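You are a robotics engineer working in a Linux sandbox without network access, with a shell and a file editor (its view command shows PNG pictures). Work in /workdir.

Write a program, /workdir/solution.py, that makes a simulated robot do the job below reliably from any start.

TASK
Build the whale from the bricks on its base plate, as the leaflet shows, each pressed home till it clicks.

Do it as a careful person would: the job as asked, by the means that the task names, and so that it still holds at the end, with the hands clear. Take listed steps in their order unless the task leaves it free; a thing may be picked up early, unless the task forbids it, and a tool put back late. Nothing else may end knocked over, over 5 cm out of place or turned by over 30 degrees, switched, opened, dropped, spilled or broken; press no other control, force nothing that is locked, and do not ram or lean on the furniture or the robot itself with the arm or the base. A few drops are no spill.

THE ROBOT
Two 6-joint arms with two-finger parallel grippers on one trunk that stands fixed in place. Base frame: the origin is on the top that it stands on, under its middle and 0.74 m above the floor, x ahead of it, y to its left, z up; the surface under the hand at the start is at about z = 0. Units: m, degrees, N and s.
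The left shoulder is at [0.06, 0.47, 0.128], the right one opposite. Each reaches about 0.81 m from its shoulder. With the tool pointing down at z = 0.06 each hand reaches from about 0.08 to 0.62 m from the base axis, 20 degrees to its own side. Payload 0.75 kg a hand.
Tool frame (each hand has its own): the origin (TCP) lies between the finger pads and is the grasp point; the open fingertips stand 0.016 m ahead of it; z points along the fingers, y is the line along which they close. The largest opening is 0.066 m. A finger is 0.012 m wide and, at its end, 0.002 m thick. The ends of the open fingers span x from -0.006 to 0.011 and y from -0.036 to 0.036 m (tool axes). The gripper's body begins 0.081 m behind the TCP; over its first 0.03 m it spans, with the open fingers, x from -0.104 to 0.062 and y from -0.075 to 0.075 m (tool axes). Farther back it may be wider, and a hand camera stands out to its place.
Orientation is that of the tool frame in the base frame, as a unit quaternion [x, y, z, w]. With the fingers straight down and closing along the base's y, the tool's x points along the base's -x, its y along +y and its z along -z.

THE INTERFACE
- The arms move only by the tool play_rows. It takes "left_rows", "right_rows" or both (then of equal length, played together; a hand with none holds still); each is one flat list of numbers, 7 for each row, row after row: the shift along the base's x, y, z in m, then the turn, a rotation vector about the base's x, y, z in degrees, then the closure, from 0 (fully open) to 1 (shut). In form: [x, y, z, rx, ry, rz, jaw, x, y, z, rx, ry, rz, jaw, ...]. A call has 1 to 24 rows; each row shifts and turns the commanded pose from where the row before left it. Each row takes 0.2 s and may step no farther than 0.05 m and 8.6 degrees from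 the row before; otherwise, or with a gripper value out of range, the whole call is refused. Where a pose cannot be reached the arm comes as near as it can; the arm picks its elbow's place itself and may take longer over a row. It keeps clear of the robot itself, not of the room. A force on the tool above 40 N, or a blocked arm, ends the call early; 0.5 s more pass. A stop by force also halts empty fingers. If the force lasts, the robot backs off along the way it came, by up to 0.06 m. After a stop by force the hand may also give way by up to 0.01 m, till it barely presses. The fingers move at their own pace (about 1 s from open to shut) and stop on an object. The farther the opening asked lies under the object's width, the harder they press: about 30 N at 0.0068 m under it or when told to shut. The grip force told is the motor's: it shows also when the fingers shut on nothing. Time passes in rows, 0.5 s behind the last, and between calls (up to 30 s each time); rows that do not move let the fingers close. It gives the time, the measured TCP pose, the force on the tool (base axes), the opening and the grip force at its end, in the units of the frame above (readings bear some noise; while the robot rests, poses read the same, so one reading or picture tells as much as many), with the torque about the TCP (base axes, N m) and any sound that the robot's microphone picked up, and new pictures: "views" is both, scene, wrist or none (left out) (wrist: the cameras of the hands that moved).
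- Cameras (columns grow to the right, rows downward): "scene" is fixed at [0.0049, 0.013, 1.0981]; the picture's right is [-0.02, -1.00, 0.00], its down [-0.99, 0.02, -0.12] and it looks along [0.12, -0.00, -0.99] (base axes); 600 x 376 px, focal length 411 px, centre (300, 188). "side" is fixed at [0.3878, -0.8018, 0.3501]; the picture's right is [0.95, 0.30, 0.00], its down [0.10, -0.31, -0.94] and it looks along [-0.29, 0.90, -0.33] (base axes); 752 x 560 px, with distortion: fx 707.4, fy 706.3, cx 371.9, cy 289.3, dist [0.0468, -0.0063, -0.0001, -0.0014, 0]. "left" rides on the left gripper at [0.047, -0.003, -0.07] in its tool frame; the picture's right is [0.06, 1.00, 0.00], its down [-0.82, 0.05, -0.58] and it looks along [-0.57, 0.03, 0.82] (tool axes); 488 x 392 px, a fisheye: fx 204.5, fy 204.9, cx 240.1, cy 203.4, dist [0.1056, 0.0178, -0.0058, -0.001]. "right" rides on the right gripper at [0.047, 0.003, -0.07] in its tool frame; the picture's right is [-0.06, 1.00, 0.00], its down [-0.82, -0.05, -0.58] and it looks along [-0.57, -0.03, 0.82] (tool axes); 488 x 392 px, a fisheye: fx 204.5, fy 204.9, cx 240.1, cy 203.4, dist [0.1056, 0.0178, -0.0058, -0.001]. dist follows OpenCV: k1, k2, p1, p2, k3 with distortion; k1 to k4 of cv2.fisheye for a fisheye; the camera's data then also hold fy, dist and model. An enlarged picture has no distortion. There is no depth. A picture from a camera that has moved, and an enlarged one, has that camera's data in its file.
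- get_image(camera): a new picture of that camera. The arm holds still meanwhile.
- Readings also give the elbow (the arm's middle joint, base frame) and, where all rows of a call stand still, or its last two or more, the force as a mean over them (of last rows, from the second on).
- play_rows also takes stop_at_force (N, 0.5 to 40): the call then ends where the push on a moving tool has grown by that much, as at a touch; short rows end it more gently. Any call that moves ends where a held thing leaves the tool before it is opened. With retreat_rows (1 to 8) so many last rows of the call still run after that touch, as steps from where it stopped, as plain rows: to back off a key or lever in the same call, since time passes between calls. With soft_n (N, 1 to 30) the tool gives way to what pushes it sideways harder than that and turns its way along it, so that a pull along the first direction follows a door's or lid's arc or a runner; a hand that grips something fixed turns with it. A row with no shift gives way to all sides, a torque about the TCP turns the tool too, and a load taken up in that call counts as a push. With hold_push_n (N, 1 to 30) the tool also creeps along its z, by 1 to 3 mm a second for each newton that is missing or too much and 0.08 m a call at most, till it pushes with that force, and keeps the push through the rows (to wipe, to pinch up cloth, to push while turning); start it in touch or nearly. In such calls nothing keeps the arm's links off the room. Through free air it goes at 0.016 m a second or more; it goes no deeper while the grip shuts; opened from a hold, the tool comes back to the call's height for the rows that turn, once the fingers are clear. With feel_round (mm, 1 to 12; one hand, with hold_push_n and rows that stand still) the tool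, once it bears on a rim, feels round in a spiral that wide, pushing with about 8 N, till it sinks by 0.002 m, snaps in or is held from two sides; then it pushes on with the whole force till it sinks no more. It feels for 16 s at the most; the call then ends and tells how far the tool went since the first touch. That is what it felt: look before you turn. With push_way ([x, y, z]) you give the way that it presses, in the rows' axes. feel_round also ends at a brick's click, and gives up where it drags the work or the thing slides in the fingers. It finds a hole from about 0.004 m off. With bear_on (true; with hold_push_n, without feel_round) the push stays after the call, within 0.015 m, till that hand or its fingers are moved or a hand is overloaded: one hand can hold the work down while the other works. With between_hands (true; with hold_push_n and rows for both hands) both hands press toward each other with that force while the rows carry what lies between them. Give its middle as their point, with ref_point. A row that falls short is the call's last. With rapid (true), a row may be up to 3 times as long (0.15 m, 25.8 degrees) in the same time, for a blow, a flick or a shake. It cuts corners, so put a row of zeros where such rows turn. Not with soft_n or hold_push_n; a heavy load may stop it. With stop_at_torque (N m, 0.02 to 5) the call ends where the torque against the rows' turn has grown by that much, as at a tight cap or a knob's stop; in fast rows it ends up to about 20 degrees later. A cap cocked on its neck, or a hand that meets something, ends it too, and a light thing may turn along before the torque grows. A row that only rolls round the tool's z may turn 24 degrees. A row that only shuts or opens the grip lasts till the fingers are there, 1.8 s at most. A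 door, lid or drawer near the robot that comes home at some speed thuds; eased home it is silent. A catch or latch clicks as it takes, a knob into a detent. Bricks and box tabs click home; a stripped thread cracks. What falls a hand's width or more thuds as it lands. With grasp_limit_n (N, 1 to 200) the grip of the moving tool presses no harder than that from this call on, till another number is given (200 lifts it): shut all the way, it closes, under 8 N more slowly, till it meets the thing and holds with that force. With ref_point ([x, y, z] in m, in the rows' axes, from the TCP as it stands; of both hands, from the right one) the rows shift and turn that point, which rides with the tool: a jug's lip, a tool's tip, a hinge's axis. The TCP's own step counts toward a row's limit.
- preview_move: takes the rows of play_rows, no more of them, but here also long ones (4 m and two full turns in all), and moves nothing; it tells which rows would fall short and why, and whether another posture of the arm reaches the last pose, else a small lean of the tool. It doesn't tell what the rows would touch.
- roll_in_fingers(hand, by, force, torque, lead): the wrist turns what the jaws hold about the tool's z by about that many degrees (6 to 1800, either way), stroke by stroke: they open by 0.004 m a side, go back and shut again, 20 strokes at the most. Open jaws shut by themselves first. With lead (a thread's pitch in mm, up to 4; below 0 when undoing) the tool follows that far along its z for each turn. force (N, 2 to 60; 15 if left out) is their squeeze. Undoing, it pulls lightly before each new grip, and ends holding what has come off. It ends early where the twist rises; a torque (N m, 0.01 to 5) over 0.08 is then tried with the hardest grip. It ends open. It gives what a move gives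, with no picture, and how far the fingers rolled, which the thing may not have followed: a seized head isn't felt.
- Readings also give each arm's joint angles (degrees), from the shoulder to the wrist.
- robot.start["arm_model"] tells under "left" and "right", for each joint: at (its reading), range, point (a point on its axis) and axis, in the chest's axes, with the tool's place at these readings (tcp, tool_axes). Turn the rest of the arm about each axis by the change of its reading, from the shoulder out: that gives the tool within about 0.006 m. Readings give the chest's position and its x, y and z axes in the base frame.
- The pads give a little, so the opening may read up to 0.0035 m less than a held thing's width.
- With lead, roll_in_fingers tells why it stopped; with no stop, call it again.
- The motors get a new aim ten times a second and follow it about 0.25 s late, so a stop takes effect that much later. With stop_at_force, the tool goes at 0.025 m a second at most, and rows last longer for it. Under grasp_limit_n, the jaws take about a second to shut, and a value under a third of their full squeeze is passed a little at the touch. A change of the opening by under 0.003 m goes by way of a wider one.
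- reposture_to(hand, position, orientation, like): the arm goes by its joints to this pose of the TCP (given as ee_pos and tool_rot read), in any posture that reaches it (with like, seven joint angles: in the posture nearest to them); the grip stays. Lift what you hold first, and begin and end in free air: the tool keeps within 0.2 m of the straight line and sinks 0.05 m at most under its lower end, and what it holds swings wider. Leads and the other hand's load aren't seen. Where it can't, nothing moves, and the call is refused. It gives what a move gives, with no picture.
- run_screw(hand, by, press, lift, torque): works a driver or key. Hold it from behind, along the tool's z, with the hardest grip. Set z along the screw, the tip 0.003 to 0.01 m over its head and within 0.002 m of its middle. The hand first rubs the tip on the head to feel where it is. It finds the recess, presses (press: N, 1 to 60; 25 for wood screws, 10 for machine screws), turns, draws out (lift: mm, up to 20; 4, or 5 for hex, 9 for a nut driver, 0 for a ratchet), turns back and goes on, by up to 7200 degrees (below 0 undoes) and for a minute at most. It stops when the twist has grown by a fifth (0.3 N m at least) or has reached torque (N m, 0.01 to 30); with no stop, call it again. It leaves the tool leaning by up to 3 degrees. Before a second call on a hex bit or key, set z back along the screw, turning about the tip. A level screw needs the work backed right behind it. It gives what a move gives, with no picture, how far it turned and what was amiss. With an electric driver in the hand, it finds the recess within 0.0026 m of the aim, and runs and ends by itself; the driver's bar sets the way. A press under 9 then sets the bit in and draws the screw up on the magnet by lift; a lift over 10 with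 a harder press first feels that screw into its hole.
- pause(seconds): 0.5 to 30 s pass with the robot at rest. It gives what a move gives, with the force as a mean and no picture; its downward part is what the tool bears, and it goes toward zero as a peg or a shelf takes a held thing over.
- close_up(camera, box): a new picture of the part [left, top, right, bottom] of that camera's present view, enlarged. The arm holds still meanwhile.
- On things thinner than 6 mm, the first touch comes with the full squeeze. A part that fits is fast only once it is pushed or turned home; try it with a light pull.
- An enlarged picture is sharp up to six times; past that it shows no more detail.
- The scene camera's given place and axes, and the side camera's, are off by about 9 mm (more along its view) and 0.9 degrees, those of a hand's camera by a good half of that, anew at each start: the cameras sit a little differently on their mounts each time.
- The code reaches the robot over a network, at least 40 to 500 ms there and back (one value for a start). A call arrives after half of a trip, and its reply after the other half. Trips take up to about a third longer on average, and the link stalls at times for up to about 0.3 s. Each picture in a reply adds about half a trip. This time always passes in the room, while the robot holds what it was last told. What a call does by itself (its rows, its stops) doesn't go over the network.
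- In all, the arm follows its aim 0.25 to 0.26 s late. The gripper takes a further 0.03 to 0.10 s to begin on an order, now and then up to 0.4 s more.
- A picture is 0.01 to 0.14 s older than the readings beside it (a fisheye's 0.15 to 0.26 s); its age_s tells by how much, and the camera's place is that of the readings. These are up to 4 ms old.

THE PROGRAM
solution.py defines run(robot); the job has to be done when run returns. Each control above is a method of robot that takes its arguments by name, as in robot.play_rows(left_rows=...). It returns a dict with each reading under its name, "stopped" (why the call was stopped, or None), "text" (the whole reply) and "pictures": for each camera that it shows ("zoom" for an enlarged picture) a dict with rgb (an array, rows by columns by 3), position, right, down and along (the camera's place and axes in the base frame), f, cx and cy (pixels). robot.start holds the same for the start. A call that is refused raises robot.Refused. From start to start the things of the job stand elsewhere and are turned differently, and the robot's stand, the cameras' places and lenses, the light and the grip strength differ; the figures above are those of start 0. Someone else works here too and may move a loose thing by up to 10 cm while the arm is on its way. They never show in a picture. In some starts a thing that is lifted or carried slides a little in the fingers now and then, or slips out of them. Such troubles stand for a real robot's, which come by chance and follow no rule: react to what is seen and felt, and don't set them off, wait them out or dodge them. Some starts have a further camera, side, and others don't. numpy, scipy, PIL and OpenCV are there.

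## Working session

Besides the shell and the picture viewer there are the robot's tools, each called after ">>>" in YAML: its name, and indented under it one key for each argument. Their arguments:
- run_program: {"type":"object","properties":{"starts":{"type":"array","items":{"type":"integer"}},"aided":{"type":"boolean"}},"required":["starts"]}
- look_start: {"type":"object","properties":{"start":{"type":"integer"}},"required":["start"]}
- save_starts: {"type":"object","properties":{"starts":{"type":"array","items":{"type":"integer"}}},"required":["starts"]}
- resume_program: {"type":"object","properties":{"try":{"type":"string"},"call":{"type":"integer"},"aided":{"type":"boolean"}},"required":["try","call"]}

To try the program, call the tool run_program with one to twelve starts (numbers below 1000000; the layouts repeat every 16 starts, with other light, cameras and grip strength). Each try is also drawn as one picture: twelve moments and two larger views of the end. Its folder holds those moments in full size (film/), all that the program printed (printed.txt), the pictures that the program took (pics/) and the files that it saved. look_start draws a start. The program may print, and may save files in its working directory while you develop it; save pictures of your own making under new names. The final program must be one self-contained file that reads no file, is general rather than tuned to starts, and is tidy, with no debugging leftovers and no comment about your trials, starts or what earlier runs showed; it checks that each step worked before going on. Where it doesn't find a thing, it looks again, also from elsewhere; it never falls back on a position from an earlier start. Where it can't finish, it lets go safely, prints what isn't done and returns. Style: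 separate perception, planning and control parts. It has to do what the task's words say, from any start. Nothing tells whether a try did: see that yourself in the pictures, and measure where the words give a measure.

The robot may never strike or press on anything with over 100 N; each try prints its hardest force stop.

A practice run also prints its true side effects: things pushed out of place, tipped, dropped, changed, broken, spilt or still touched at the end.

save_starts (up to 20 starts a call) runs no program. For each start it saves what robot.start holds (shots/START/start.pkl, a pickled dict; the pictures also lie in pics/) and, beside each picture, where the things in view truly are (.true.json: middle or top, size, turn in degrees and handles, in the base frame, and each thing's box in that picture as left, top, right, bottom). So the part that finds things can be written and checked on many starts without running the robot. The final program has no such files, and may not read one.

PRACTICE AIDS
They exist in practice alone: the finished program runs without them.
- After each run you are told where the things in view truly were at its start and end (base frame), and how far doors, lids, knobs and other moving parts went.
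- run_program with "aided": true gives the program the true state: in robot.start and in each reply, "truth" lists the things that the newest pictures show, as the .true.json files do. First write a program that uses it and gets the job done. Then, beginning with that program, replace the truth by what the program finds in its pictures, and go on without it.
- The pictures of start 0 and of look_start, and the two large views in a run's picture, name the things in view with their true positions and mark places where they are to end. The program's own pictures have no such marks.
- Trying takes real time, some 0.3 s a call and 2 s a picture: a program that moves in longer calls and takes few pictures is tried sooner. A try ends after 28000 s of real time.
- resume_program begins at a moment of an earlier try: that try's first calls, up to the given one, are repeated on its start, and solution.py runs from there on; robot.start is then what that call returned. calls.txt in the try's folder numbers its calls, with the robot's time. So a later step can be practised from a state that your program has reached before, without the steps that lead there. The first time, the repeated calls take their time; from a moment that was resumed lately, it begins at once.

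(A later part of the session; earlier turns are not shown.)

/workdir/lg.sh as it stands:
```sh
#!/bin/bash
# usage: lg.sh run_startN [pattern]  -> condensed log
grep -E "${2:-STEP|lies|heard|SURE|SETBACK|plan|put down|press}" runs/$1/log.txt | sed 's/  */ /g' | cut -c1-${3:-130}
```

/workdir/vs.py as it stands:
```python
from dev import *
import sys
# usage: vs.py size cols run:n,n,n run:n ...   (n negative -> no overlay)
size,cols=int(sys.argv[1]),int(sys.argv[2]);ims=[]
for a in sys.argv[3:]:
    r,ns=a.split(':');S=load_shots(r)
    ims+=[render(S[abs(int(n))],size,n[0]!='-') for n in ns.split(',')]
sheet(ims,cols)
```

>>> run_program:
  starts: [34,46,33,44,39,37]

```text
start 34: the program ran to its end; ended at 917 s after 351 calls; force stops 0; side effects: none; picture: runs/022_start34/film.png
truly, at the start (base frame, m): light green base plate middle [0.304, 0.008, 0.013], turned 175.0 degrees; white two-by-four brick middle [0.121, 0.157, 0.012], turned 130.0 degrees; white two-by-three brick middle [0.358, 0.122, 0.02], turned 169.0 degrees; grey two-by-six building plate middle [0.14, -0.087, 0.005], turned -146.0 degrees; red two-by-two building plate middle [0.18, 0.003, 0.005], turned -161.0 degrees; blue two-by-four building plate middle [0.363, 0.479, 0.005], turned 8.0 degrees; blue two-by-four brick middle [0.093, -0.245, 0.012], turned -120.0 degrees; blue two-by-two sloped brick middle [0.169, 0.373, 0.012], turned -115.0 degrees; blue two-by-two brick middle [0.317, -0.313, 0.02], turned 30.0 degrees; grey two-by-four building plate middle [0.268, 0.155, 0.013], turned -154.0 degrees; blue two-by-two sloped brick middle [0.405, 0.371, 0.02], turned -152.0 degrees; light blue round brick middle [0.414, 0.186, 0.02], turned -172.0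 degrees; white round plate middle [0.405, -0.291, 0.013], turned 135.0 degrees; building board middle [0.335, 0.02, 0.007], turned -90.0 degrees; whale leaflet middle [0.599, 0.012, 0.133], turned -92.0 degrees
truly, at the end (base frame, m): light green base plate middle [0.298, 0.016, 0.013], turned 174.0 degrees; white two-by-four brick middle [0.266, 0.019, 0.026], turned 174.0 degrees; white two-by-three brick middle [0.322, 0.013, 0.026], turned 174.0 degrees; grey two-by-six building plate middle [0.282, 0.018, 0.039], turned -96.0 degrees; red two-by-two building plate middle [0.25, 0.021, 0.039], turned -6.0 degrees; blue two-by-four building plate middle [0.33, 0.013, 0.039], turned -6.0 degrees; blue two-by-four brick middle [0.266, 0.019, 0.052], turned 174.0 degrees; blue two-by-two sloped brick middle [0.169, 0.373, 0.012], turned -115.0 degrees; blue two-by-two brick middle [0.317, -0.313, 0.02], turned 30.0 degrees; grey two-by-four building plate middle [0.268, 0.155, 0.013], turned -154.0 degrees; blue two-by-two sloped brick middle [0.405, 0.371, 0.02], turned -152.0 degrees; light blue round brick middle [0.414, 0.186, 0.02], turned -172.0 degrees; white round plate middle [0.405, -0.291, 0.013], turned 135.0 degrees
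Setback: no blue sloped brick can be taken
Setback: no blue sloped brick can be taken
Setback: no blue sloped brick can be taken
Setback: no blue sloped brick can be taken
Setback: no blue sloped brick can be taken
Stopped: too many setbacks
Not placed: blue sloped brick, blue 2x2 brick, grey 2x4 plate, blue sloped brick, light blue round brick, white round plate
clock 916.8

start 46: the program crashed; ended at 92 s after 39 calls; force stops 0; side effects: none; picture: runs/022_start46/film.png
truly, at the start (base frame, m): light green base plate middle [0.4, -0.047, 0.013], turned 94.0 degrees; white two-by-four brick middle [0.325, 0.157, 0.02], turned 8.0 degrees; white two-by-three brick middle [0.067, 0.148, 0.012], turned -121.0 degrees; grey two-by-six building plate middle [0.409, -0.246, 0.013], turned -113.0 degrees; red two-by-two building plate middle [0.351, -0.344, 0.013], turned -36.0 degrees; blue two-by-four building plate middle [0.432, 0.095, 0.013], turned 117.0 degrees; blue two-by-four brick middle [0.231, -0.243, 0.02], turned 105.0 degrees; blue two-by-two sloped brick middle [0.42, 0.183, 0.02], turned -69.0 degrees; blue two-by-two brick middle [0.169, 0.033, 0.012], turned 91.0 degrees; grey two-by-four building plate middle [0.144, 0.26, 0.005], turned 54.0 degrees; blue two-by-two sloped brick middle [0.243, -0.024, 0.02], turned 140.0 degrees; light blue round brick middle [0.329, 0.475, 0.012], turned 22.0 degrees; white round plate middle [0.312, -0.155, 0.013], turned 53.0 degrees; building board middle [0.335, 0.02, 0.007], turned -90.0 degrees; whale leaflet middle [0.606, 0.044, 0.133], turned -89.0 degrees
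truly, at the end (base frame, m): light green base plate middle [0.4, -0.047, 0.013], turned 94.0 degrees; white two-by-four brick middle [0.325, 0.157, 0.02], turned 8.0 degrees; white two-by-three brick middle [0.067, 0.148, 0.012], turned -121.0 degrees; grey two-by-six building plate middle [0.409, -0.246, 0.013], turned -113.0 degrees; red two-by-two building plate middle [0.351, -0.344, 0.013], turned -36.0 degrees; blue two-by-four building plate middle [0.432, 0.095, 0.013], turned 117.0 degrees; blue two-by-four brick middle [0.231, -0.243, 0.02], turned 105.0 degrees; blue two-by-two sloped brick middle [0.42, 0.183, 0.02], turned -69.0 degrees; blue two-by-two brick middle [0.169, 0.033, 0.012], turned 91.0 degrees; grey two-by-four building plate middle [0.144, 0.26, 0.005], turned 54.0 degrees; blue two-by-two sloped brick middle [0.243, -0.024, 0.02], turned 140.0 degrees; light blue round brick middle [0.329, 0.475, 0.012], turned 22.0 degrees; white round plate middle [0.312, -0.155, 0.013], turned 53.0 degrees; building board middle [0.335, 0.02, 0.007], turned -90.0 degrees; whale leaflet middle [0.606, 0.044, 0.133], turned -89.0 degrees
Setback: the base plate has moved
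Traceback (most recent call last):
  File "solution.py", line 2157, in run
    stage()
    ~~~~~^^
  File "solution.py", line 1683, in build
    self.persist(self.get_bearings)
    ~~~~~~~~~~~~^^^^^^^^^^^^^^^^^^^
  File "solution.py", line 1672, in persist
    return action(*arguments)
  File "solution.py", line 1776, in get_bearings
    self.survey()
    ~~~~~~~~~~~^^
  File "solution.py", line 1754, in survey
    self.park(self.at_work)
    ~~~~~~~~~^^^^^^^^^^^^^^
  File "solution.py", line 1697, in park
    self.travel(arm, goal)
    ~~~~~~~~~~~^^^^^^^^^^^
  File "solution.py", line 1708, in travel
    arm.follow(self.planner.route(arm.reach, arm.tips, goal, arm.outline()), 0.045)
               ^^^^^^^^^^^^
  File "solution.py", line 1660, in planner
    return Planner(self.table, list(self.arms))
  File "solution.py", line 1232, in __init__
    self.low, self.tall = low_obstacles(table, reaches), tall_obstacles(table, reaches)
                          ~~~~~~~~~~~~~^^^^^^^^^^^^^^^^
  File "solution.py", line 1124, in low_obstacles
    boxes = [] if isinstance(apart_from, Body) else assembly_boxes(table)
                                                    ~~~~~~~~~~~~~~^^^^^^^
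  File "solution.py", line 1119, in assembly_boxes
    return [part_box(shape, table.base @ seat) for shape, seat in table.assembly.members]
                            ~~~~~~~~~~~^~~~~~
ValueError: matmul: Input operand 0 does not have enough dimensions (has 0, gufunc core with signature (n?,k),(k,m?)->(n?,m?) requires 1)

start 33: the program ran to its end; ended at 794 s after 336 calls; force stops 0; side effects: none; picture: runs/022_start33/film.png
truly, at the start (base frame, m): light green base plate middle [0.318, -0.104, 0.013], turned -91.0 degrees; white two-by-four brick middle [0.108, 0.148, 0.012], turned 64.0 degrees; white two-by-three brick middle [0.382, 0.014, 0.02], turned 175.0 degrees; grey two-by-six building plate middle [0.245, -0.34, 0.013], turned -85.0 degrees; red two-by-two building plate middle [0.354, -0.247, 0.013], turned 113.0 degrees; blue two-by-four building plate middle [0.434, 0.115, 0.013], turned 111.0 degrees; blue two-by-four brick middle [0.423, -0.198, 0.02], turned 162.0 degrees; blue two-by-two sloped brick middle [0.321, 0.011, 0.02], turned 176.0 degrees; blue two-by-two brick middle [0.18, -0.046, 0.012], turned 81.0 degrees; grey two-by-four building plate middle [0.376, 0.25, 0.013], turned -5.0 degrees; blue two-by-two sloped brick middle [0.229, -0.204, 0.02], turned 103.0 degrees; light blue round brick middle [0.147, 0.327, 0.012], turned -168.0 degrees; white round plate middle [0.121, -0.288, 0.005], turned -135.0 degrees; building board middle [0.335, -0.1, 0.007], turned -90.0 degrees; whale leaflet middle [0.598, -0.076, 0.133], turned -92.0 degrees
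truly, at the end (base frame, m): light green base plate middle [0.317, -0.105, 0.013], turned -90.0 degrees; white two-by-four brick middle [0.317, -0.073, 0.026], turned 90.0 degrees; white two-by-three brick middle [0.317, -0.129, 0.026], turned -90.0 degrees; grey two-by-six building plate middle [0.317, -0.089, 0.039], turned 180.0 degrees; red two-by-two building plate middle [0.317, -0.057, 0.039], turned 180.0 degrees; blue two-by-four building plate middle [0.317, -0.137, 0.039], turned 90.0 degrees; blue two-by-four brick middle [0.317, -0.073, 0.052], turned 90.0 degrees; blue two-by-two sloped brick middle [0.321, 0.011, 0.02], turned 176.0 degrees; blue two-by-two brick middle [0.18, -0.046, 0.012], turned 81.0 degrees; grey two-by-four building plate middle [0.376, 0.25, 0.013], turned -5.0 degrees; blue two-by-two sloped brick middle [0.229, -0.204, 0.02], turned 103.0 degrees; light blue round brick middle [0.147, 0.327, 0.012], turned -168.0 degrees; white round plate middle [0.121, -0.288, 0.005], turned -135.0 degrees; building board middle [0.335, -0.1, 0.007], turned -90.0 degrees
Setback: no blue sloped brick can be taken
Setback: no blue sloped brick can be taken
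Setback: no blue sloped brick can be taken
Setback: no blue sloped brick can be taken
Setback: no blue sloped brick can be taken
Stopped: too many setbacks
Not placed: blue sloped brick, blue 2x2 brick, grey 2x4 plate, blue sloped brick, light blue round brick, white round plate
clock 794.3

start 44: the program ran to its end; ended at 745 s after 321 calls; force stops 0; side effects: none; picture: runs/022_start44/film.png
truly, at the start (base frame, m): light green base plate middle [0.356, 0.009, 0.013], turned -84.0 degrees; white two-by-four brick middle [0.348, 0.184, 0.02], turned -51.0 degrees; white two-by-three brick middle [0.241, 0.358, 0.02], turned -108.0 degrees; grey two-by-six building plate middle [0.161, 0.004, 0.005], turned 74.0 degrees; red two-by-two building plate middle [0.128, 0.118, 0.005], turned 36.0 degrees; blue two-by-four building plate middle [0.26, 0.282, 0.013], turned -78.0 degrees; blue two-by-four brick middle [0.45, -0.11, 0.02], turned 77.0 degrees; blue two-by-two sloped brick middle [0.363, 0.428, 0.02], turned 69.0 degrees; blue two-by-two brick middle [0.425, -0.188, 0.02], turned 85.0 degrees; grey two-by-four building plate middle [0.07, 0.23, 0.005], turned 41.0 degrees; blue two-by-two sloped brick middle [0.153, 0.19, 0.012], turned -68.0 degrees; light blue round brick middle [0.417, 0.223, 0.02], turned 134.0 degrees; white round plate middle [0.213, -0.165, 0.015], turned 41.0 degrees; building board middle [0.342, 0.054, 0.007], turned -89.0 degrees; whale leaflet middle [0.612, 0.09, 0.133], turned -87.0 degrees
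truly, at the end (base frame, m): light green base plate middle [0.356, 0.01, 0.013], turned -85.0 degrees; white two-by-four brick middle [0.359, -0.021, 0.026], turned -85.0 degrees; white two-by-three brick middle [0.353, 0.034, 0.026], turned -84.0 degrees; grey two-by-six building plate middle [0.357, -0.006, 0.039], turned 5.0 degrees; red two-by-two building plate middle [0.36, -0.037, 0.039], turned 6.0 degrees; blue two-by-four building plate middle [0.353, 0.042, 0.039], turned -85.0 degrees; blue two-by-four brick middle [0.359, -0.021, 0.052], turned 96.0 degrees; blue two-by-two sloped brick middle [0.363, 0.428, 0.02], turned 69.0 degrees; blue two-by-two brick middle [0.425, -0.188, 0.02], turned 85.0 degrees; grey two-by-four building plate middle [0.07, 0.23, 0.005], turned 41.0 degrees; blue two-by-two sloped brick middle [0.153, 0.19, 0.012], turned -68.0 degrees; light blue round brick middle [0.417, 0.223, 0.02], turned 134.0 degrees; white round plate middle [0.213, -0.165, 0.015], turned 41.0 degrees
Setback: no blue sloped brick can be taken
Setback: no blue sloped brick can be taken
Setback: no blue sloped brick can be taken
Setback: no blue sloped brick can be taken
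Setback: no blue sloped brick can be taken
Stopped: too many setbacks
Not placed: blue sloped brick, blue 2x2 brick, grey 2x4 plate, blue sloped brick, light blue round brick, white round plate
clock 744.7

start 39: the program ran to its end; ended at 1521 s after 504 calls; force stops 0; side effects: none; picture: runs/022_start39/film.png
truly, at the start (base frame, m): light green base plate middle [0.309, -0.037, 0.013], turned 103.0 degrees; white two-by-four brick middle [0.341, 0.301, 0.02], turned 31.0 degrees; white two-by-three brick middle [0.431, 0.136, 0.02], turned 72.0 degrees; grey two-by-six building plate middle [0.4, -0.283, 0.013], turned 158.0 degrees; red two-by-two building plate middle [0.178, 0.078, 0.005], turned 94.0 degrees; blue two-by-four building plate middle [0.254, 0.105, 0.013], turned -139.0 degrees; blue two-by-four brick middle [0.438, -0.173, 0.02], turned 73.0 degrees; blue two-by-two sloped brick middle [0.375, 0.49, 0.012], turned 42.0 degrees; blue two-by-two brick middle [0.092, -0.106, 0.012], turned -175.0 degrees; grey two-by-four building plate middle [0.027, 0.155, 0.005], turned -143.0 degrees; blue two-by-two sloped brick middle [0.142, 0.209, 0.012], turned -59.0 degrees; light blue round brick middle [0.32, 0.181, 0.02], turned 54.0 degrees; white round plate middle [0.222, -0.326, 0.013], turned 162.0 degrees
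truly, at the end (base frame, m): light green base plate middle [0.308, -0.042, 0.013], turned 103.0 degrees; white two-by-four brick middle [0.301, -0.011, 0.026], turned -77.0 degrees; white two-by-three brick middle [0.313, -0.066, 0.026], turned 103.0 degrees; grey two-by-six building plate middle [0.304, -0.027, 0.042], turned -167.0 degrees; red two-by-two building plate middle [0.178, 0.078, 0.005], turned 94.0 degrees; blue two-by-four building plate middle [0.254, 0.105, 0.013], turned -139.0 degrees; blue two-by-four brick middle [0.438, -0.173, 0.02], turned 73.0 degrees; blue two-by-two sloped brick middle [0.375, 0.49, 0.012], turned 42.0 degrees; blue two-by-two brick middle [0.092, -0.106, 0.012], turned -175.0 degrees; grey two-by-four building plate middle [0.027, 0.155, 0.005], turned -143.0 degrees; blue two-by-two sloped brick middle [0.142, 0.209, 0.012], turned -59.0 degrees; light blue round brick middle [0.32, 0.181, 0.02], turned 54.0 degrees; white round plate middle [0.222, -0.326, 0.013], turned 162.0 degrees; building board middle [0.335, 0.02, 0.007], turned -90.0 degrees; whale leaflet middle [0.607, 0.001, 0.133], turned -92.0 degrees
Setback: the grey 2x6 plate slipped out of the fingers
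Setback: no grey 2x6 plate can be taken
Setback: no grey 2x6 plate can be taken
Setback: no grey 2x6 plate can be taken

start 37: the program ran to its end; ended at 960 s after 485 calls; force stops 0; side effects: none; picture: runs/022_start37/film.png
truly, at the start (base frame, m): light green base plate middle [0.374, -0.121, 0.013], turned 57.0 degrees; white two-by-four brick middle [0.394, 0.16, 0.02], turned -1.0 degrees; white two-by-three brick middle [0.36, 0.279, 0.02], turned -117.0 degrees; grey two-by-six building plate middle [0.162, -0.348, 0.005], turned -118.0 degrees; red two-by-two building plate middle [0.136, 0.002, 0.005], turned 106.0 degrees; blue two-by-four building plate middle [0.247, 0.067, 0.013], turned -2.0 degrees; blue two-by-four brick middle [0.353, -0.399, 0.02], turned 159.0 degrees; blue two-by-two sloped brick middle [0.164, 0.189, 0.012], turned 52.0 degrees; blue two-by-two brick middle [0.092, -0.181, 0.012], turned 95.0 degrees; grey two-by-four building plate middle [0.235, 0.396, 0.005], turned 166.0 degrees; blue two-by-two sloped brick middle [0.26, 0.136, 0.02], turned 10.0 degrees; light blue round brick middle [0.33, 0.048, 0.02], turned -90.0 degrees; white round plate middle [0.283, -0.333, 0.013], turned -141.0 degrees; building board middle [0.335, -0.08, 0.007], turned -90.0 degrees
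truly, at the end (base frame, m): light green base plate middle [0.368, -0.129, 0.013], turned 57.0 degrees; white two-by-four brick middle [0.385, -0.102, 0.026], turned -123.0 degrees; white two-by-three brick middle [0.355, -0.149, 0.026], turned -123.0 degrees; grey two-by-six building plate middle [0.377, -0.115, 0.039], turned 147.0 degrees; red two-by-two building plate middle [0.394, -0.088, 0.039], turned 57.0 degrees; blue two-by-four building plate middle [0.351, -0.156, 0.039], turned -123.0 degrees; blue two-by-four brick middle [0.385, -0.102, 0.052], turned -123.0 degrees; blue two-by-two sloped brick middle [0.394, -0.088, 0.071], turned 58.0 degrees; blue two-by-two brick middle [0.342, -0.169, 0.052], turned 57.0 degrees; grey two-by-four building plate middle [0.342, -0.169, 0.064], turned -33.0 degrees; blue two-by-two sloped brick middle [0.359, -0.142, 0.052], turned -122.0 degrees; light blue round brick middle [0.377, -0.115, 0.071], turned -33.0 degrees; white round plate middle [0.377, -0.115, 0.084], turned -123.0 degrees
The whale is built.
clock 959.9
```

View /workdir/runs/022_start37/film.png

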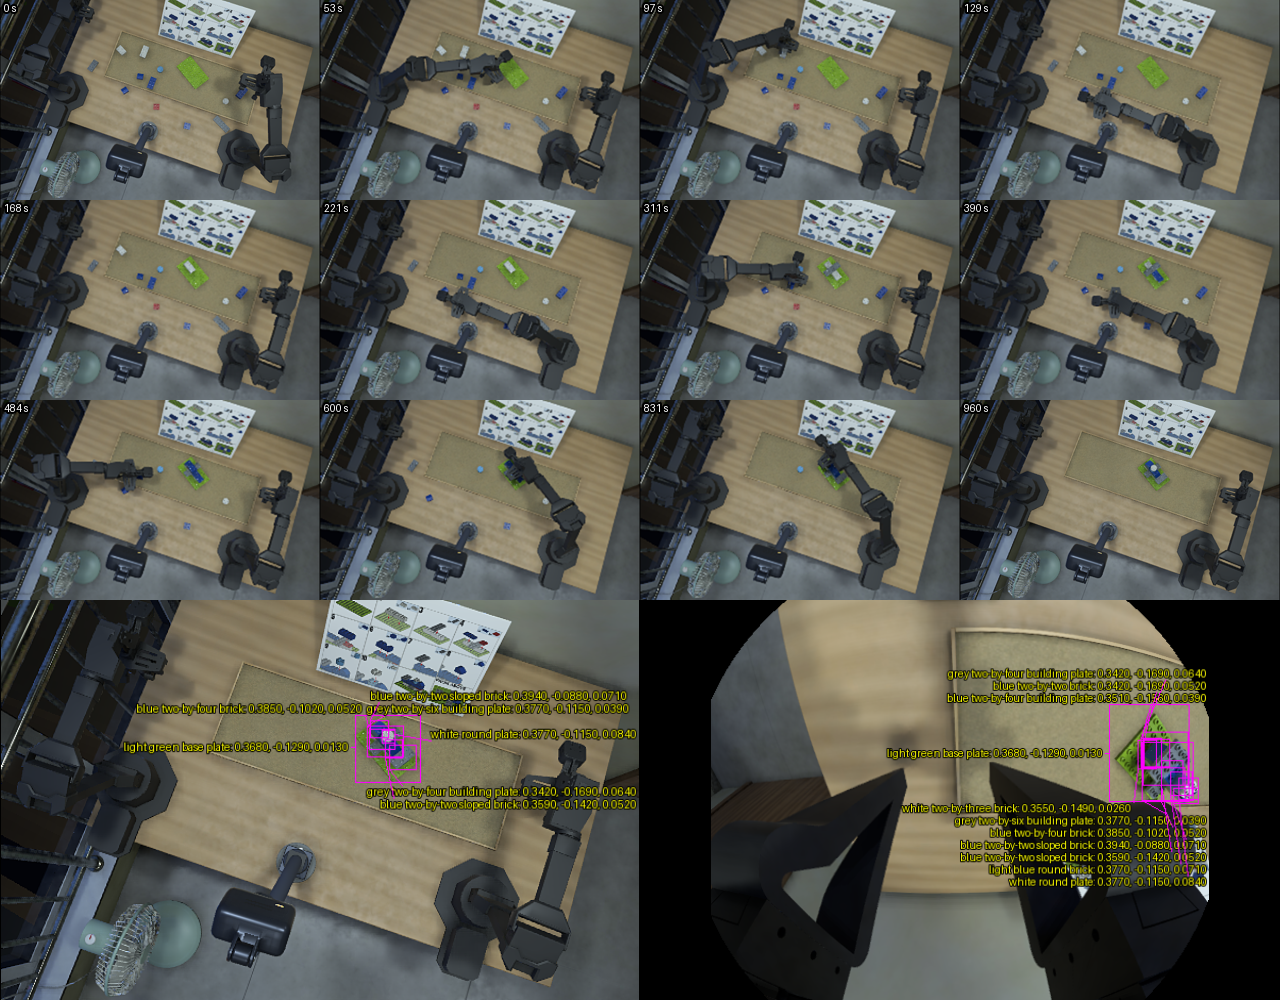

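```bash
cd /workdir; ./lg.sh 022_start37 "STEP|lies|heard|SURE|SETBACK|put down|bearings" 110 | cut -c1-100 | head -120; grep -h bearings runs/022_start*/log.txt; grep calib runs/022_start46/log.txt
```

```text
 81 bearings [ 0.17 -2.88] (-16.5 16.5 0.0 | 0.0 0.0 1.8) (12.0 -29.4 0.0 | 0.0 0.0 -2.8)
 81 ==== STEP 0 white 2x4 brick
 103 put down (124 68 0.0 y-90 t0.0)
 147 lies (2.5 -1.9 19.2 | 0.4 0.3 -0.0) aside 3.16
 151 lies (-1.3 1.4 7.1 | -0.0 -0.3 -0.1) aside 1.94
 153 lies (1.0 -0.3 5.1 | -0.5 -0.8 0.2) aside 1.12
 156 lies (-0.1 -0.2 4.0 | -0.5 -0.6 -0.0) aside 0.22
 156 heard: click
 163 SURE 0.57 (-0.1 -0.0 0.5 | 0.0 -0.0 0.1) click True
 163 ==== STEP 1 white 2x3 brick
 185 put down (124 68 0.0 y90 t0.0)
 231 lies (0.5 -1.7 39.6 | 0.0 0.2 -0.6) aside 2.01
 235 lies (-2.9 0.3 8.5 | 0.1 0.2 0.2) aside 2.92
 238 lies (-0.1 -0.1 4.0 | -0.0 -0.5 -0.0) aside 0.20
 238 heard: click
 245 SURE 0.60 (-0.1 0.1 1.1 | 0.0 -0.4 0.1) click True
 245 ==== STEP 2 grey 2x6 plate
 270 lies (-1.2 2.7 18.4 | -1.0 -13.0 0.4) aside 3.72
 275 lies (0.0 -0.1 8.0 | 0.6 -0.9 0.1) aside 0.16
 278 lies (0.6 1.9 4.1 | 0.9 -1.0 -0.1) aside 2.09
 281 lies (0.5 1.0 4.1 | 0.9 -1.0 -0.2) aside 1.23
 284 lies (0.7 1.7 4.2 | 1.0 -1.0 -0.0) aside 1.92
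 287 lies (0.1 0.1 3.0 | 0.9 -0.9 -0.0) aside 0.13
 290 lies (0.1 0.1 0.0 | 0.8 -0.6 -0.2) aside 0.18
 293 lies (0.1 0.0 -0.2 | 0.6 -0.2 -0.5) aside 0.38
 295 heard: pop
 300 SURE 0.58 (-0.1 -0.2 -0.2 | -0.4 0.2 -0.1) click False
 300 ==== STEP 3 blue 2x4 plate
 321 put down (136 -64 0.0 y90 t0.0)
 362 lies (-3.0 -4.0 18.4 | 0.4 0.8 -0.4) aside 5.23
 366 lies (-4.7 -0.0 10.0 | -0.3 0.3 0.1) aside 4.77
 369 lies (-0.2 -0.3 3.6 | -1.5 -0.2 -0.2) aside 0.41
 369 heard: click, click
 378 SURE 0.52 (0.1 -0.3 0.4 | -1.4 0.1 -0.2) click True
 378 ==== STEP 4 red 2x2 plate
 399 lies (4.4 -3.9 23.9 | -0.9 -0.3 -0.1) aside 5.94
 404 lies (-3.0 3.3 7.3 | 1.6 -0.2 0.1) aside 4.47
 407 lies (-0.3 1.4 3.2 | 0.8 -0.7 0.1) aside 1.46
 410 lies (-0.3 1.3 2.9 | -0.9 0.3 0.0) aside 1.37
 413 lies (0.3 0.7 1.9 | -0.9 0.1 -0.2) aside 0.85
 420 SURE 0.59 (0.4 -0.1 2.3 | 0.4 0.5 0.1) click False
 425 heard: click
 431 SURE 0.58 (-0.9 0.2 1.3 | 0.1 1.8 0.1) click True
 431 ==== STEP 5 blue 2x4 brick
 448 lies (2.0 -3.5 18.4 | 0.1 -0.4 -0.3) aside 4.24
 453 lies (1.9 0.9 7.6 | -0.3 -0.2 -0.1) aside 2.12
 456 lies (-2.3 0.8 4.1 | -0.1 0.5 0.0) aside 2.45
 459 lies (-2.0 0.0 4.0 | -0.0 0.1 -0.1) aside 2.05
 462 lies (-0.1 0.4 3.1 | 0.2 -0.3 -0.3) aside 0.56
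 462 heard: click
 469 SURE 0.51 (0.3 -0.2 -0.7 | 0.1 -0.1 -0.1) click True
 469 ==== STEP 6 blue sloped brick
 552 put down (148 56 0.0 y-90 t0.0)
 594 lies (-0.3 1.3 38.6 | 0.3 -1.1 -0.6) aside 1.46
 600 lies (2.8 -0.3 8.2 | 0.0 0.3 0.0) aside 2.82
 602 lies (0.0 0.4 4.3 | 1.1 1.9 -0.7) aside 0.60
 604 lies (3.0 -0.5 6.6 | -0.6 -0.8 0.5) aside 3.14
 608 lies (0.0 0.3 3.6 | -0.2 -0.2 -0.4) aside 0.42
 610 lies (0.5 0.1 0.5 | -0.3 -1.8 -0.4) aside 0.63
 610 heard: click
 617 SURE 0.50 (1.3 -0.2 2.2 | -0.4 0.1 0.5) click True
 628 SURE 0.43 (-0.1 -0.1 1.0 | -0.0 2.0 -0.2) click True
 628 ==== STEP 7 blue 2x2 brick
 645 lies (-0.7 0.4 33.4 | -0.4 1.1 -0.2) aside 0.86
 650 lies (-1.7 0.3 8.6 | 0.0 0.4 -0.4) aside 1.77
 654 lies (1.2 0.2 7.7 | 0.4 -0.9 0.5) aside 1.35
 658 lies (-1.4 0.7 4.3 | 0.6 1.1 0.1) aside 1.58
 661 lies (0.7 -0.5 6.8 | -0.1 -1.0 -0.4) aside 0.93
 665 lies (-0.0 -0.0 3.4 | 0.2 -1.0 -0.6) aside 0.17
 669 lies (-0.4 0.0 0.3 | 0.2 0.8 -0.8) aside 0.65
 669 heard: click
 676 SURE 0.46 (-0.3 0.1 0.6 | 0.1 1.0 -0.3) click True
 676 ==== STEP 8 grey 2x4 plate
 695 put down (136 56 0.0 y90 t0.0)
 744 lies (-3.9 5.8 18.9 | -0.6 -0.3 -0.2) aside 7.07
 749 lies (-0.9 0.1 10.1 | -0.5 0.0 0.1) aside 0.89
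 752 lies (-0.0 0.1 2.9 | -1.2 -0.0 0.1) aside 0.17
 752 heard: click
 760 SURE 0.62 (0.2 -0.0 -0.2 | -0.4 0.0 0.0) click True
 760 ==== STEP 9 blue sloped brick
 781 put down (136 56 0.0 y90 t0.0)
 825 lies (-2.2 -5.4 19.3 | -0.4 0.2 -0.3) aside 5.85
 831 lies (-1.6 1.0 8.5 | 0.9 -0.4 0.6) aside 2.00
 834 lies (0.8 -0.0 3.3 | 0.3 -0.7 0.3) aside 0.85
 834 heard: click
 840 SURE 0.60 (0.4 -0.2 -1.2 | 0.3 -0.1 0.2) click True
 840 ==== STEP 10 light blue round brick
 861 put down (304 8 8.0 y150 t0.0)
 897 lies (2.2 -3.2 37.1 | 0.1 1.0 -0.1) aside 3.86
 904 lies (-4.2 0.9 10.6 | -0.2 -0.8 0.4) aside 4.37
 907 lies (-1.5 0.3 4.3 | -0.1 -1.3 0.4) aside 1.57
 909 lies (-5.0 -0.1 6.8 | -0.2 0.4 -0.0) aside 4.98
 912 lies (0.1 0.2 4.0 | -0.3 -0.5 -0.1) aside 0.22
 912 heard: click
 919 SURE 0.53 (0.2 0.2 0.6 | 0.0 0.1 -0.4) click True
 919 ==== STEP 11 white round plate
 934 lies (-0.9 -0.7 18.2 | -0.2 1.7 0.4) aside 1.20
 941 lies (1.2 0.7 6.9 | 0.6 -2.0 0.4) aside 1.42
 943 lies (0.4 0.1 3.5 | 0.6 -1.8 0.2) aside 0.43
 943 heard: click
 954 SURE 0.58 (0.0 0.2 0.9 | 0.3 -0.6 -0.2) click True
   90 bearings [-0.53 -1.31] (-13.7 3.4 0.0 | 0.0 0.0 1.6) (11.0 -11.5 0.0 | 0.0 0.0 2.1)
   82 bearings [ 2.33 -0.35] (15.7 11.6 0.0 | 0.0 0.0 0.9) (0.1 14.1 0.0 | 0.0 0.0 -0.3)
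   81 bearings [ 0.17 -2.88] (-16.5 16.5 0.0 | 0.0 0.0 1.8) (12.0 -29.4 0.0 | 0.0 0.0 -2.8)
   80 bearings [ 1.66 -0.65] (9.7 10.0 0.0 | 0.0 0.0 2.3) (8.5 1.0 0.0 | 0.0 0.0 -0.0)
   81 bearings [ 0.24 -0.81] (-4.9 5.3 0.0 | 0.0 0.0 0.8) (6.4 17.5 0.0 | 0.0 0.0 -1.7)
   55 calib 0.58 False (410 -42 8.0 y95 t0.0) [ 0.    0.12  0.12 -2.98 -0.31  0.02]
   60 calib 0.58 False (412 -40 8.0 y95 t0.0) [-0.    0.16  0.06 -3.01 -0.4  -0.63]
   81 calib 0.67 False (410 -54 8.0 y89 t0.0) [ 0.    0.07  0.07 -2.22 -0.07  0.02]
   86 calib 0.61 False (409 -52 8.0 y88 t0.0) [ 0.01  0.11 -0.03 -2.42 -0.26  1.84]
```

```bash
cd /workdir && awk '$1>=255 && $1<=301' runs/022_start37/log.txt | grep -v "scan\|rim" | sed 's/  */ /g' | cut -c1-170; grep -n "pop\|click" -r runs/022_start37/calls.txt | head -3; sed -n 125,140p runs/022_start37/calls.txt | cut -c1-150
```

```text
 261 follow right n6 miss (-0.5 1.4 1.4 | 0.2 -0.2 -0.0) F [-0.9 1.8 -0.9]
 261 #31 take
 261 take 0.66 (0.2 -0.9 0.1 | -0.1 -0.2 -0.0) [-2.88 -0.44 0.04 4.73 -0.51 0.39]
 263 follow right n4 miss (-0.1 1.3 0.9 | 0.4 -0.3 -0.0) F [ 0.2 0.6 -2.1]
 264 grip 30.6 (-0.1 1.0 0.7 | 0.2 -0.4 0.1)
 265 follow right n3 miss (0.9 -0.1 -1.3 | -0.2 0.2 0.1) F [ 0.6 -3.9 -0.8]
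 265 #32 held
 265 held 0.61 slid (-0.7 -0.1 -0.3 | 0.0 -0.1 0.2) at [-1.59 -0.14 1.38]
 265 travel right (394 -111 55.0 y-35 t0.5)
 270 follow right n19 miss (0.0 0.2 0.9 | 0.1 -0.1 -0.3) F [-1. -2.3 -2.4]
 270 #33 held
 270 held 0.59 slid (-1.1 0.0 -0.0 | 0.6 -13.4 -0.2) at [-2.65 -0.12 1.35]
 270 hover 0.63 False (0.3 -3.7 0.5 | -0.1 -0.5 0.1) [-2.88 -0.43 0.04 4.81 -0.49 0.29]
 270 lies (-1.2 2.7 18.4 | -1.0 -13.0 0.4) aside 3.72
 275 follow right n6 miss (0.1 0.2 -0.0 | 0.3 -0.3 0.2) F [-3.7 -3.7 -0.6]
 275 #34 held
 275 held 0.56 slid (0.0 0.1 0.1 | -0.5 -0.8 -0.2) at [-2.61 -0.03 1.4 ]
 275 base 0.58 moved (0.5 0.6 -0.4 | -0.0 0.0 -0.1)
 275 lies (0.0 -0.1 8.0 | 0.6 -0.9 0.1) aside 0.16
 278 hop way [ 0. 0.43 0. 0.01 -0.21 0.04] left [ 0.05 -0. -0.03 -0.06 0.34 0.15] F [0. 0.7 6.9]
 278 #35 held
 278 held 0.57 slid (0.0 0.0 -0.0 | -0.1 -0.0 -0.0) at [-2.58 -0.02 1.37]
 278 base 0.58 moved (-0.8 -0.7 -0.0 | -0.1 0.2 0.0)
 278 lies (0.6 1.9 4.1 | 0.9 -1.0 -0.1) aside 2.09
 281 hop way [ 0. 0.35 0. -0.03 0.53 0.04] left [ 0.05 0.16 -0.27 -0.06 0.62 0.16] F [-2.7 -2. 5.3]
 281 #36 held
 281 held 0.56 slid (0.0 0.0 0.0 | -0.0 0.0 0.0) at [-2.58 -0.02 1.38]
 281 base 0.58 moved (0.2 -0.0 0.0 | -0.0 0.0 0.0)
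 281 lies (0.5 1.0 4.1 | 0.9 -1.0 -0.2) aside 1.23
 284 hop way [ 0. 0.35 0. 0.05 0.29 -0.13] left [ 0.03 -0.06 0.13 -0.02 0.34 0.02] F [ 0.3 -1.7 7.2]
 284 #37 held
 284 held 0.55 slid (-0.0 -0.0 -0.0 | 0.1 0.0 -0.0) at [-2.59 -0.04 1.36]
 284 base 0.58 moved (-0.1 0.0 0.1 | 0.0 -0.0 -0.0)
 284 lies (0.7 1.7 4.2 | 1.0 -1.0 -0.0) aside 1.92
 287 hop way [0. 0.35 0. 0.04 0.49 0.08] left [ 0.06 0.1 -0.38 -0.02 0.65 0.14] F [ 0.2 -0.4 5.5]
 287 #38 held
 287 held 0.56 slid (0.0 0.0 0.0 | -0.0 0.1 0.0) at [-2.58 -0.04 1.39]
 287 base 0.58 moved (0.5 0.0 0.1 | -0.0 0.0 -0.1)
 287 lies (0.1 0.1 3.0 | 0.9 -0.9 -0.0) aside 0.13
 290 press 18 F [-0.4 -2.4 21.1] click False
 290 #39 held
 290 held 0.56 slid (-0.0 0.0 -0.0 | 0.0 -0.1 -0.0) at [-2.58 -0.02 1.34]
 290 base 0.58 moved (0.1 -0.3 0.1 | 0.0 0.0 -0.0)
 290 lies (0.1 0.1 0.0 | 0.8 -0.6 -0.2) aside 0.18
 293 press 33 F [-0.5 -2.7 34.8] click False
 293 #40 held
 293 held 0.56 slid (-0.0 -0.0 -0.0 | 0.2 -0.1 0.1) at [-2.59 -0.03 1.33]
 293 base 0.59 moved (-0.2 0.1 -0.2 | -0.0 0.0 -0.0)
 293 lies (0.1 0.0 -0.2 | 0.6 -0.2 -0.5) aside 0.38
 295 heard: pop
 296 opened 33.9
 298 follow right n2 miss (-0.9 -1.0 2.1 | -0.1 0.1 -0.1) F [5.5 4.8 0.4]
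 300 follow right n3 miss (1.4 1.2 2.8 | 0.1 -0.3 0.1) F [-1.3 -1.8 -1.8]
 300 #41 sure
 300 base 0.56 moved (0.0 -0.8 0.3 | -0.0 -0.2 -1.1)
 300 SURE 0.58 (-0.1 -0.2 -0.2 | -0.4 0.2 -0.1) click False
 300 ==== STEP 3 blue 2x4 plate
 300 travel right (300 -479 200.0 y-0 t0.0)
125 274.9 s play_rows
126 275.0 s close_up
127 277.8 s play_rows
128 277.8 s close_up
129 280.9 s play_rows
130 281.0 s close_up
131 284.1 s play_rows
132 284.1 s close_up
133 287.3 s play_rows
134 287.4 s close_up
135 290.2 s play_rows
136 290.3 s close_up
137 293.1 s play_rows
138 293.2 s close_up
139 295.2 s play_rows
140 296.5 s play_rows
```

```bash
cd /workdir && for s in 34 33 44; do awk '/STEP 6/{f=1} f' runs/022_start$s/log.txt | grep -E "scan|SETBACK" | head -6 | sed 's/  */ /g' | cut -c1-200; done; grep -E "STEP|lies|heard|SURE|SETBACK|press|grip" runs/022_start39/log.txt | awk '/STEP 2/{f=1} f' | head -20 | sed 's/  */ /g' | cut -c1-130
```

```text
 359 #59 scan
 359 scan [blue sloped brick 1.66 (405 378 10.6 y-150 t2.0)]
 368 #60 scan
 368 scan [blue sloped brick 1.57 (163 368 0.5 y-113 t0.6)]
 382 #61 scan
 382 scan [blue sloped brick 1.64 (406 378 11.0 y-150 t1.7)]
 488 #65 scan
 488 scan [blue sloped brick 1.67 (229 -209 7.7 y106 t1.3)]
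 494 #66 scan
 494 scan [blue sloped brick 1.65 (327 7 7.7 y178 t1.4)]
 500 #67 scan
 500 scan [blue sloped brick 1.70 (229 -210 7.2 y105 t1.1)]
 402 #62 scan
 402 scan [blue sloped brick 1.62 (361 426 7.4 y68 t0.4)]
 409 #63 scan
 409 scan [blue sloped brick 1.79 (152 185 -0.6 y-70 t0.3)]
 415 #64 scan
 415 scan [blue sloped brick 1.60 (361 426 7.9 y67 t0.4)]
 230 ==== STEP 2 grey 2x6 plate
 248 grip 30.8 (-1.9 0.2 0.2 | 0.0 0.2 0.1)
 253 lies (4.4 -1.6 19.9 | 0.1 -0.6 0.3) aside 4.75
 257 lies (-0.7 -2.3 8.3 | -0.6 0.5 0.1) aside 2.47
 260 SETBACK the grey 2x6 plate slipped out of the fingers
 685 SETBACK no grey 2x6 plate can be taken
 1101 SETBACK no grey 2x6 plate can be taken
 1517 SETBACK no grey 2x6 plate can be taken
```

```bash
cd /workdir && awk '$1>=244 && $1<=275' runs/022_start39/log.txt | sed 's/  */ /g' | cut -c1-170; python3 - <<'E'
import pickle,numpy as np
np.set_printoptions(linewidth=200,precision=2,suppress=True)
m=pickle.load(open('/workdir/runs/022_start39/moves.pkl','rb'))
for x in m:
    if 250<x[1]<270: print(x[0],x[1],np.degrees(x[4]),x[5],x[6])
E
ls runs/022_start39 | head -20; ls runs/022_start39/pics | sed -n 1,3p
```

```text
 244 follow right n5 miss (1.1 0.4 -0.2 | -0.2 -0.1 0.2) F [-3.6 -1.8 -0.8]
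 244 #39 take
 244 take 0.77 (0.2 0.3 -0.4 | -0.3 -0.4 -0.0) [-0.66 0.05 -0.03 0.01 0.34 -1.15]
 246 follow right n5 miss (-1.9 0.2 0.3 | 0.0 0.2 0.1) F [ 1. 0.6 -1.6]
 248 grip 30.8 (-1.9 0.2 0.2 | 0.0 0.2 0.1)
 249 follow right n3 miss (0.1 -0.1 0.6 | 0.1 -0.1 -0.0) F [ 0.8 -1.2 -1.4]
 249 #40 held
 249 held 0.71 slid (0.1 0.0 -0.2 | 0.2 -0.4 -0.0) at [1.96 0.03 1.99]
 249 travel right (311 -24 55.6 y13 t0.4)
 253 follow right n15 miss (0.7 1.3 0.2 | 0.2 -0.3 -0.2) F [-3.2 -5.4 -1.2]
 253 #41 held
 253 held 0.69 slid (0.0 -0.1 -0.0 | 0.3 0.2 0.1) at [ 1.99 -0.08 1.95]
 253 hover 0.70 False (3.9 -2.0 0.1 | -0.3 -0.1 -0.0) [-0.65 0.06 -0.04 0.16 0.36 -1.19]
 253 lies (4.4 -1.6 19.9 | 0.1 -0.6 0.3) aside 4.75
 257 follow right n5 miss (-0.1 -2.7 -0.4 | -0.4 0.3 -0.0) F [1.4 3. 0.5]
 257 #42 held
 257 held 0.68 slid (-0.0 0.0 -0.0 | -0.2 -0.1 -0.0) at [ 1.97 -0.05 1.94]
 257 base 0.70 moved (-0.0 -0.2 -0.2 | 0.0 -0.0 -0.0)
 257 lies (-0.7 -2.3 8.3 | -0.6 0.5 0.1) aside 2.47
 260 SETBACK the grey 2x6 plate slipped out of the fingers
 262 follow right n3 miss (1.8 3.2 14.3 | 1.5 -0.9 -0.0) F [ 0.3 1.7 -0.8]
 263 rim (0.0 0.0 0.0 | 0.0 0.0 0.0)
 263 #43 scan
 263 scan []
 263 travel right (300 -479 200.0 y-0 t0.0)
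 270 follow right n22 miss (1.5 0.1 2.0 | 0.2 0.1 -0.2) F [-0.4 0. 0.3]
 270 #44 scene
 270 scene board 0.77 (339 24 0.0 y-89 t0.0) base 0.41 (316 -42 8.0 y103 t0.0) [blue sloped brick 1.70 (372 494 -2.1 y43 t0.3), blue sloped brick 1.43 (143 209 -1.8 y-59 
 270 travel right (332 -29 66.4 y45 t0.0)
right 253.2 [61.16 34.62 68.82  0.43 76.45 48.06] False [-3.2 -5.4 -1.2]
right 257.3 [60.95 35.14 70.21  0.05 73.29 48.06] False [1.4 3.  0.5]
right 260.7 [60.92 35.19 70.27 -0.3  73.64 48.23] False [-3.3 -6.1  7.5]
right 262.1 [60.9  35.28 68.3  -0.25 77.23 48.19] False [ 0.3  1.7 -0.8]
right 263.4 [60.89 35.31 68.3  -0.22 77.37 48.18] False [1.1 1.8 2.2]
right 269.8 [ -1.49 -22.87 115.52  -0.33  86.93  -1.16] False [-0.4  0.   0.3]
calls.txt
film
film.png
log.txt
moves.pkl
pics
printed.txt
shots000.pkl
shots027.pkl
shots038.pkl
solution.py
000_left.json
000_left.png
000_right.json
```

```bash
cd /workdir && awk '$2>252 && $2<265' runs/022_start39/calls.txt; python3 vs.py 420 3 022_start39:-42,-43,-45
```

```text
124 253.2 s play_rows
125 253.4 s close_up
126 257.3 s play_rows
127 257.4 s close_up
128 259.8 s play_rows
129 260.7 s play_rows
130 262.1 s play_rows
131 263.4 s play_rows
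132 263.5 s close_up
```

View /workdir/v/l.png

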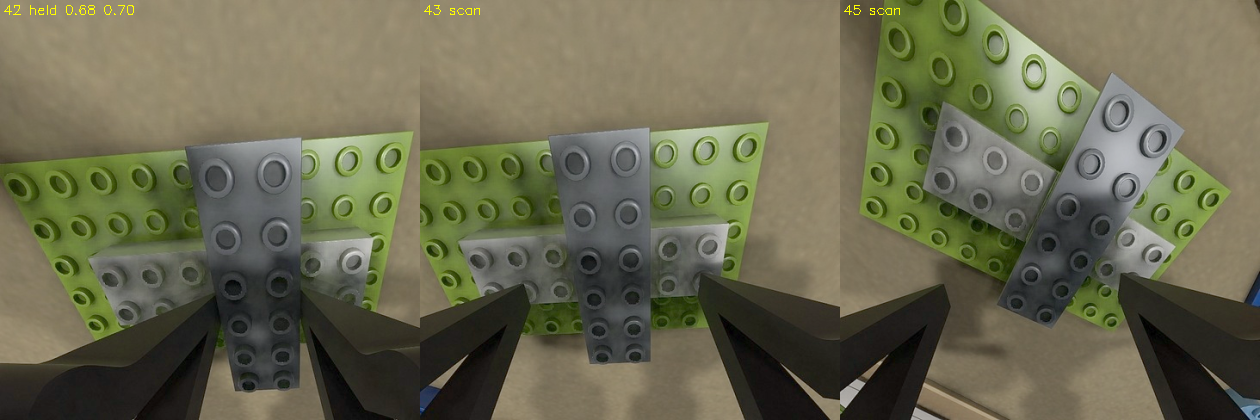

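```bash
cd /workdir && cat > solution.py <<'E'
def say(tag, r):
    print(tag, r["clock"], r["stopped"], r["right_ee_pos"], r["right_force"], r["right_grip_width"], r["right_gripper_force"], [l for l in r["text"].splitlines() if "heard" in l])
def run(robot):
    say("start", robot.start)
    r = robot.play_rows(right_rows=[0,0,0,0,0,0,1-0.0318/0.066]); say("31.8", r)
    print(r["text"][:300])
    r = robot.play_rows(right_rows=[0,0,0.003,0,0,0,1-0.0318/0.066]*4); say("rise", r)
    r = robot.play_rows(right_rows=[0,0,0.003,0,0,0,1-0.04/0.066]*4); say("rise", r)
E
```

```text
(no output)
```

>>> resume_program:
  try: "022_start37"
  call: 139

```text
start 37: the program ran to its end; ended at 297 s after 3 calls; force stops 0; side effects: none; picture: runs/023_start37/film.png
truly, at the start (base frame, m): light green base plate middle [0.374, -0.121, 0.013], turned 57.0 degrees; white two-by-four brick middle [0.394, 0.16, 0.02], turned -1.0 degrees; white two-by-three brick middle [0.36, 0.279, 0.02], turned -117.0 degrees; grey two-by-six building plate middle [0.162, -0.348, 0.005], turned -118.0 degrees; red two-by-two building plate middle [0.136, 0.002, 0.005], turned 106.0 degrees; blue two-by-four building plate middle [0.247, 0.067, 0.013], turned -2.0 degrees; blue two-by-four brick middle [0.353, -0.399, 0.02], turned 159.0 degrees; blue two-by-two sloped brick middle [0.164, 0.189, 0.012], turned 52.0 degrees; blue two-by-two brick middle [0.092, -0.181, 0.012], turned 95.0 degrees; grey two-by-four building plate middle [0.235, 0.396, 0.005], turned 166.0 degrees; blue two-by-two sloped brick middle [0.26, 0.136, 0.02], turned 10.0 degrees; light blue round brick middle [0.33, 0.048, 0.02], turned -90.0 degrees; white round plate middle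 [0.283, -0.333, 0.013], turned -141.0 degrees; building board middle [0.335, -0.08, 0.007], turned -90.0 degrees
truly, at the end (base frame, m): light green base plate middle [0.372, -0.127, 0.013], turned 59.0 degrees; white two-by-four brick middle [0.389, -0.1, 0.026], turned -121.0 degrees; white two-by-three brick middle [0.36, -0.147, 0.027], turned -121.0 degrees; grey two-by-six building plate middle [0.381, -0.113, 0.043], turned 149.0 degrees; red two-by-two building plate middle [0.136, 0.002, 0.005], turned 106.0 degrees; blue two-by-four building plate middle [0.247, 0.067, 0.013], turned -2.0 degrees; blue two-by-four brick middle [0.353, -0.399, 0.02], turned 159.0 degrees; blue two-by-two sloped brick middle [0.164, 0.189, 0.012], turned 52.0 degrees; blue two-by-two brick middle [0.092, -0.181, 0.012], turned 95.0 degrees; grey two-by-four building plate middle [0.235, 0.396, 0.005], turned 166.0 degrees; blue two-by-two sloped brick middle [0.26, 0.136, 0.02], turned 10.0 degrees; light blue round brick middle [0.33, 0.048, 0.02], turned -90.0 degrees; white round plate middle [0.283, -0.333, 0.013], turned -141.0 degrees; building board middle [0.335, -0.08, 0.007], turned -90.0 degrees; whale leaflet middle [0.614, -0.084, 0.133], turned -89.0 degrees
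start 293.2 None [0.3875, -0.1134, 0.0456] [-4.5, -4.0, 2.2] 0.0305 32.9 []
31.8 294.4 None [0.3888, -0.1111, 0.0462] [2.1, 0.2, 1.6] 0.0322 0.2 ['heard: pop']
clock: 294.4
left_ee_pos: [0.2905, 0.472, 0.2171]
left_tool_rot: [-0.007, 1.0, -0.011, -0.016]
left_force: [-0.3, 0.5, -0.2]
left_mean force: [-0.02, 0.24, 0.03]
left_moment: [-0.02, 0.0, -0.02]
left_grip_width: 0.0442
left_gripper_force: 0.1
left_joint angles: [-1.6, -23.0, 0.0, 115.1, 1.3, 89.9, -
rise 295.8 None [0.3852, -0.1152, 0.0473] [-1.0, -0.7, -3.8] 0.0322 0.2 []
rise 297.2 None [0.3858, -0.115, 0.0578] [0.5, -0.2, -4.1] 0.0403 0.1 []
```

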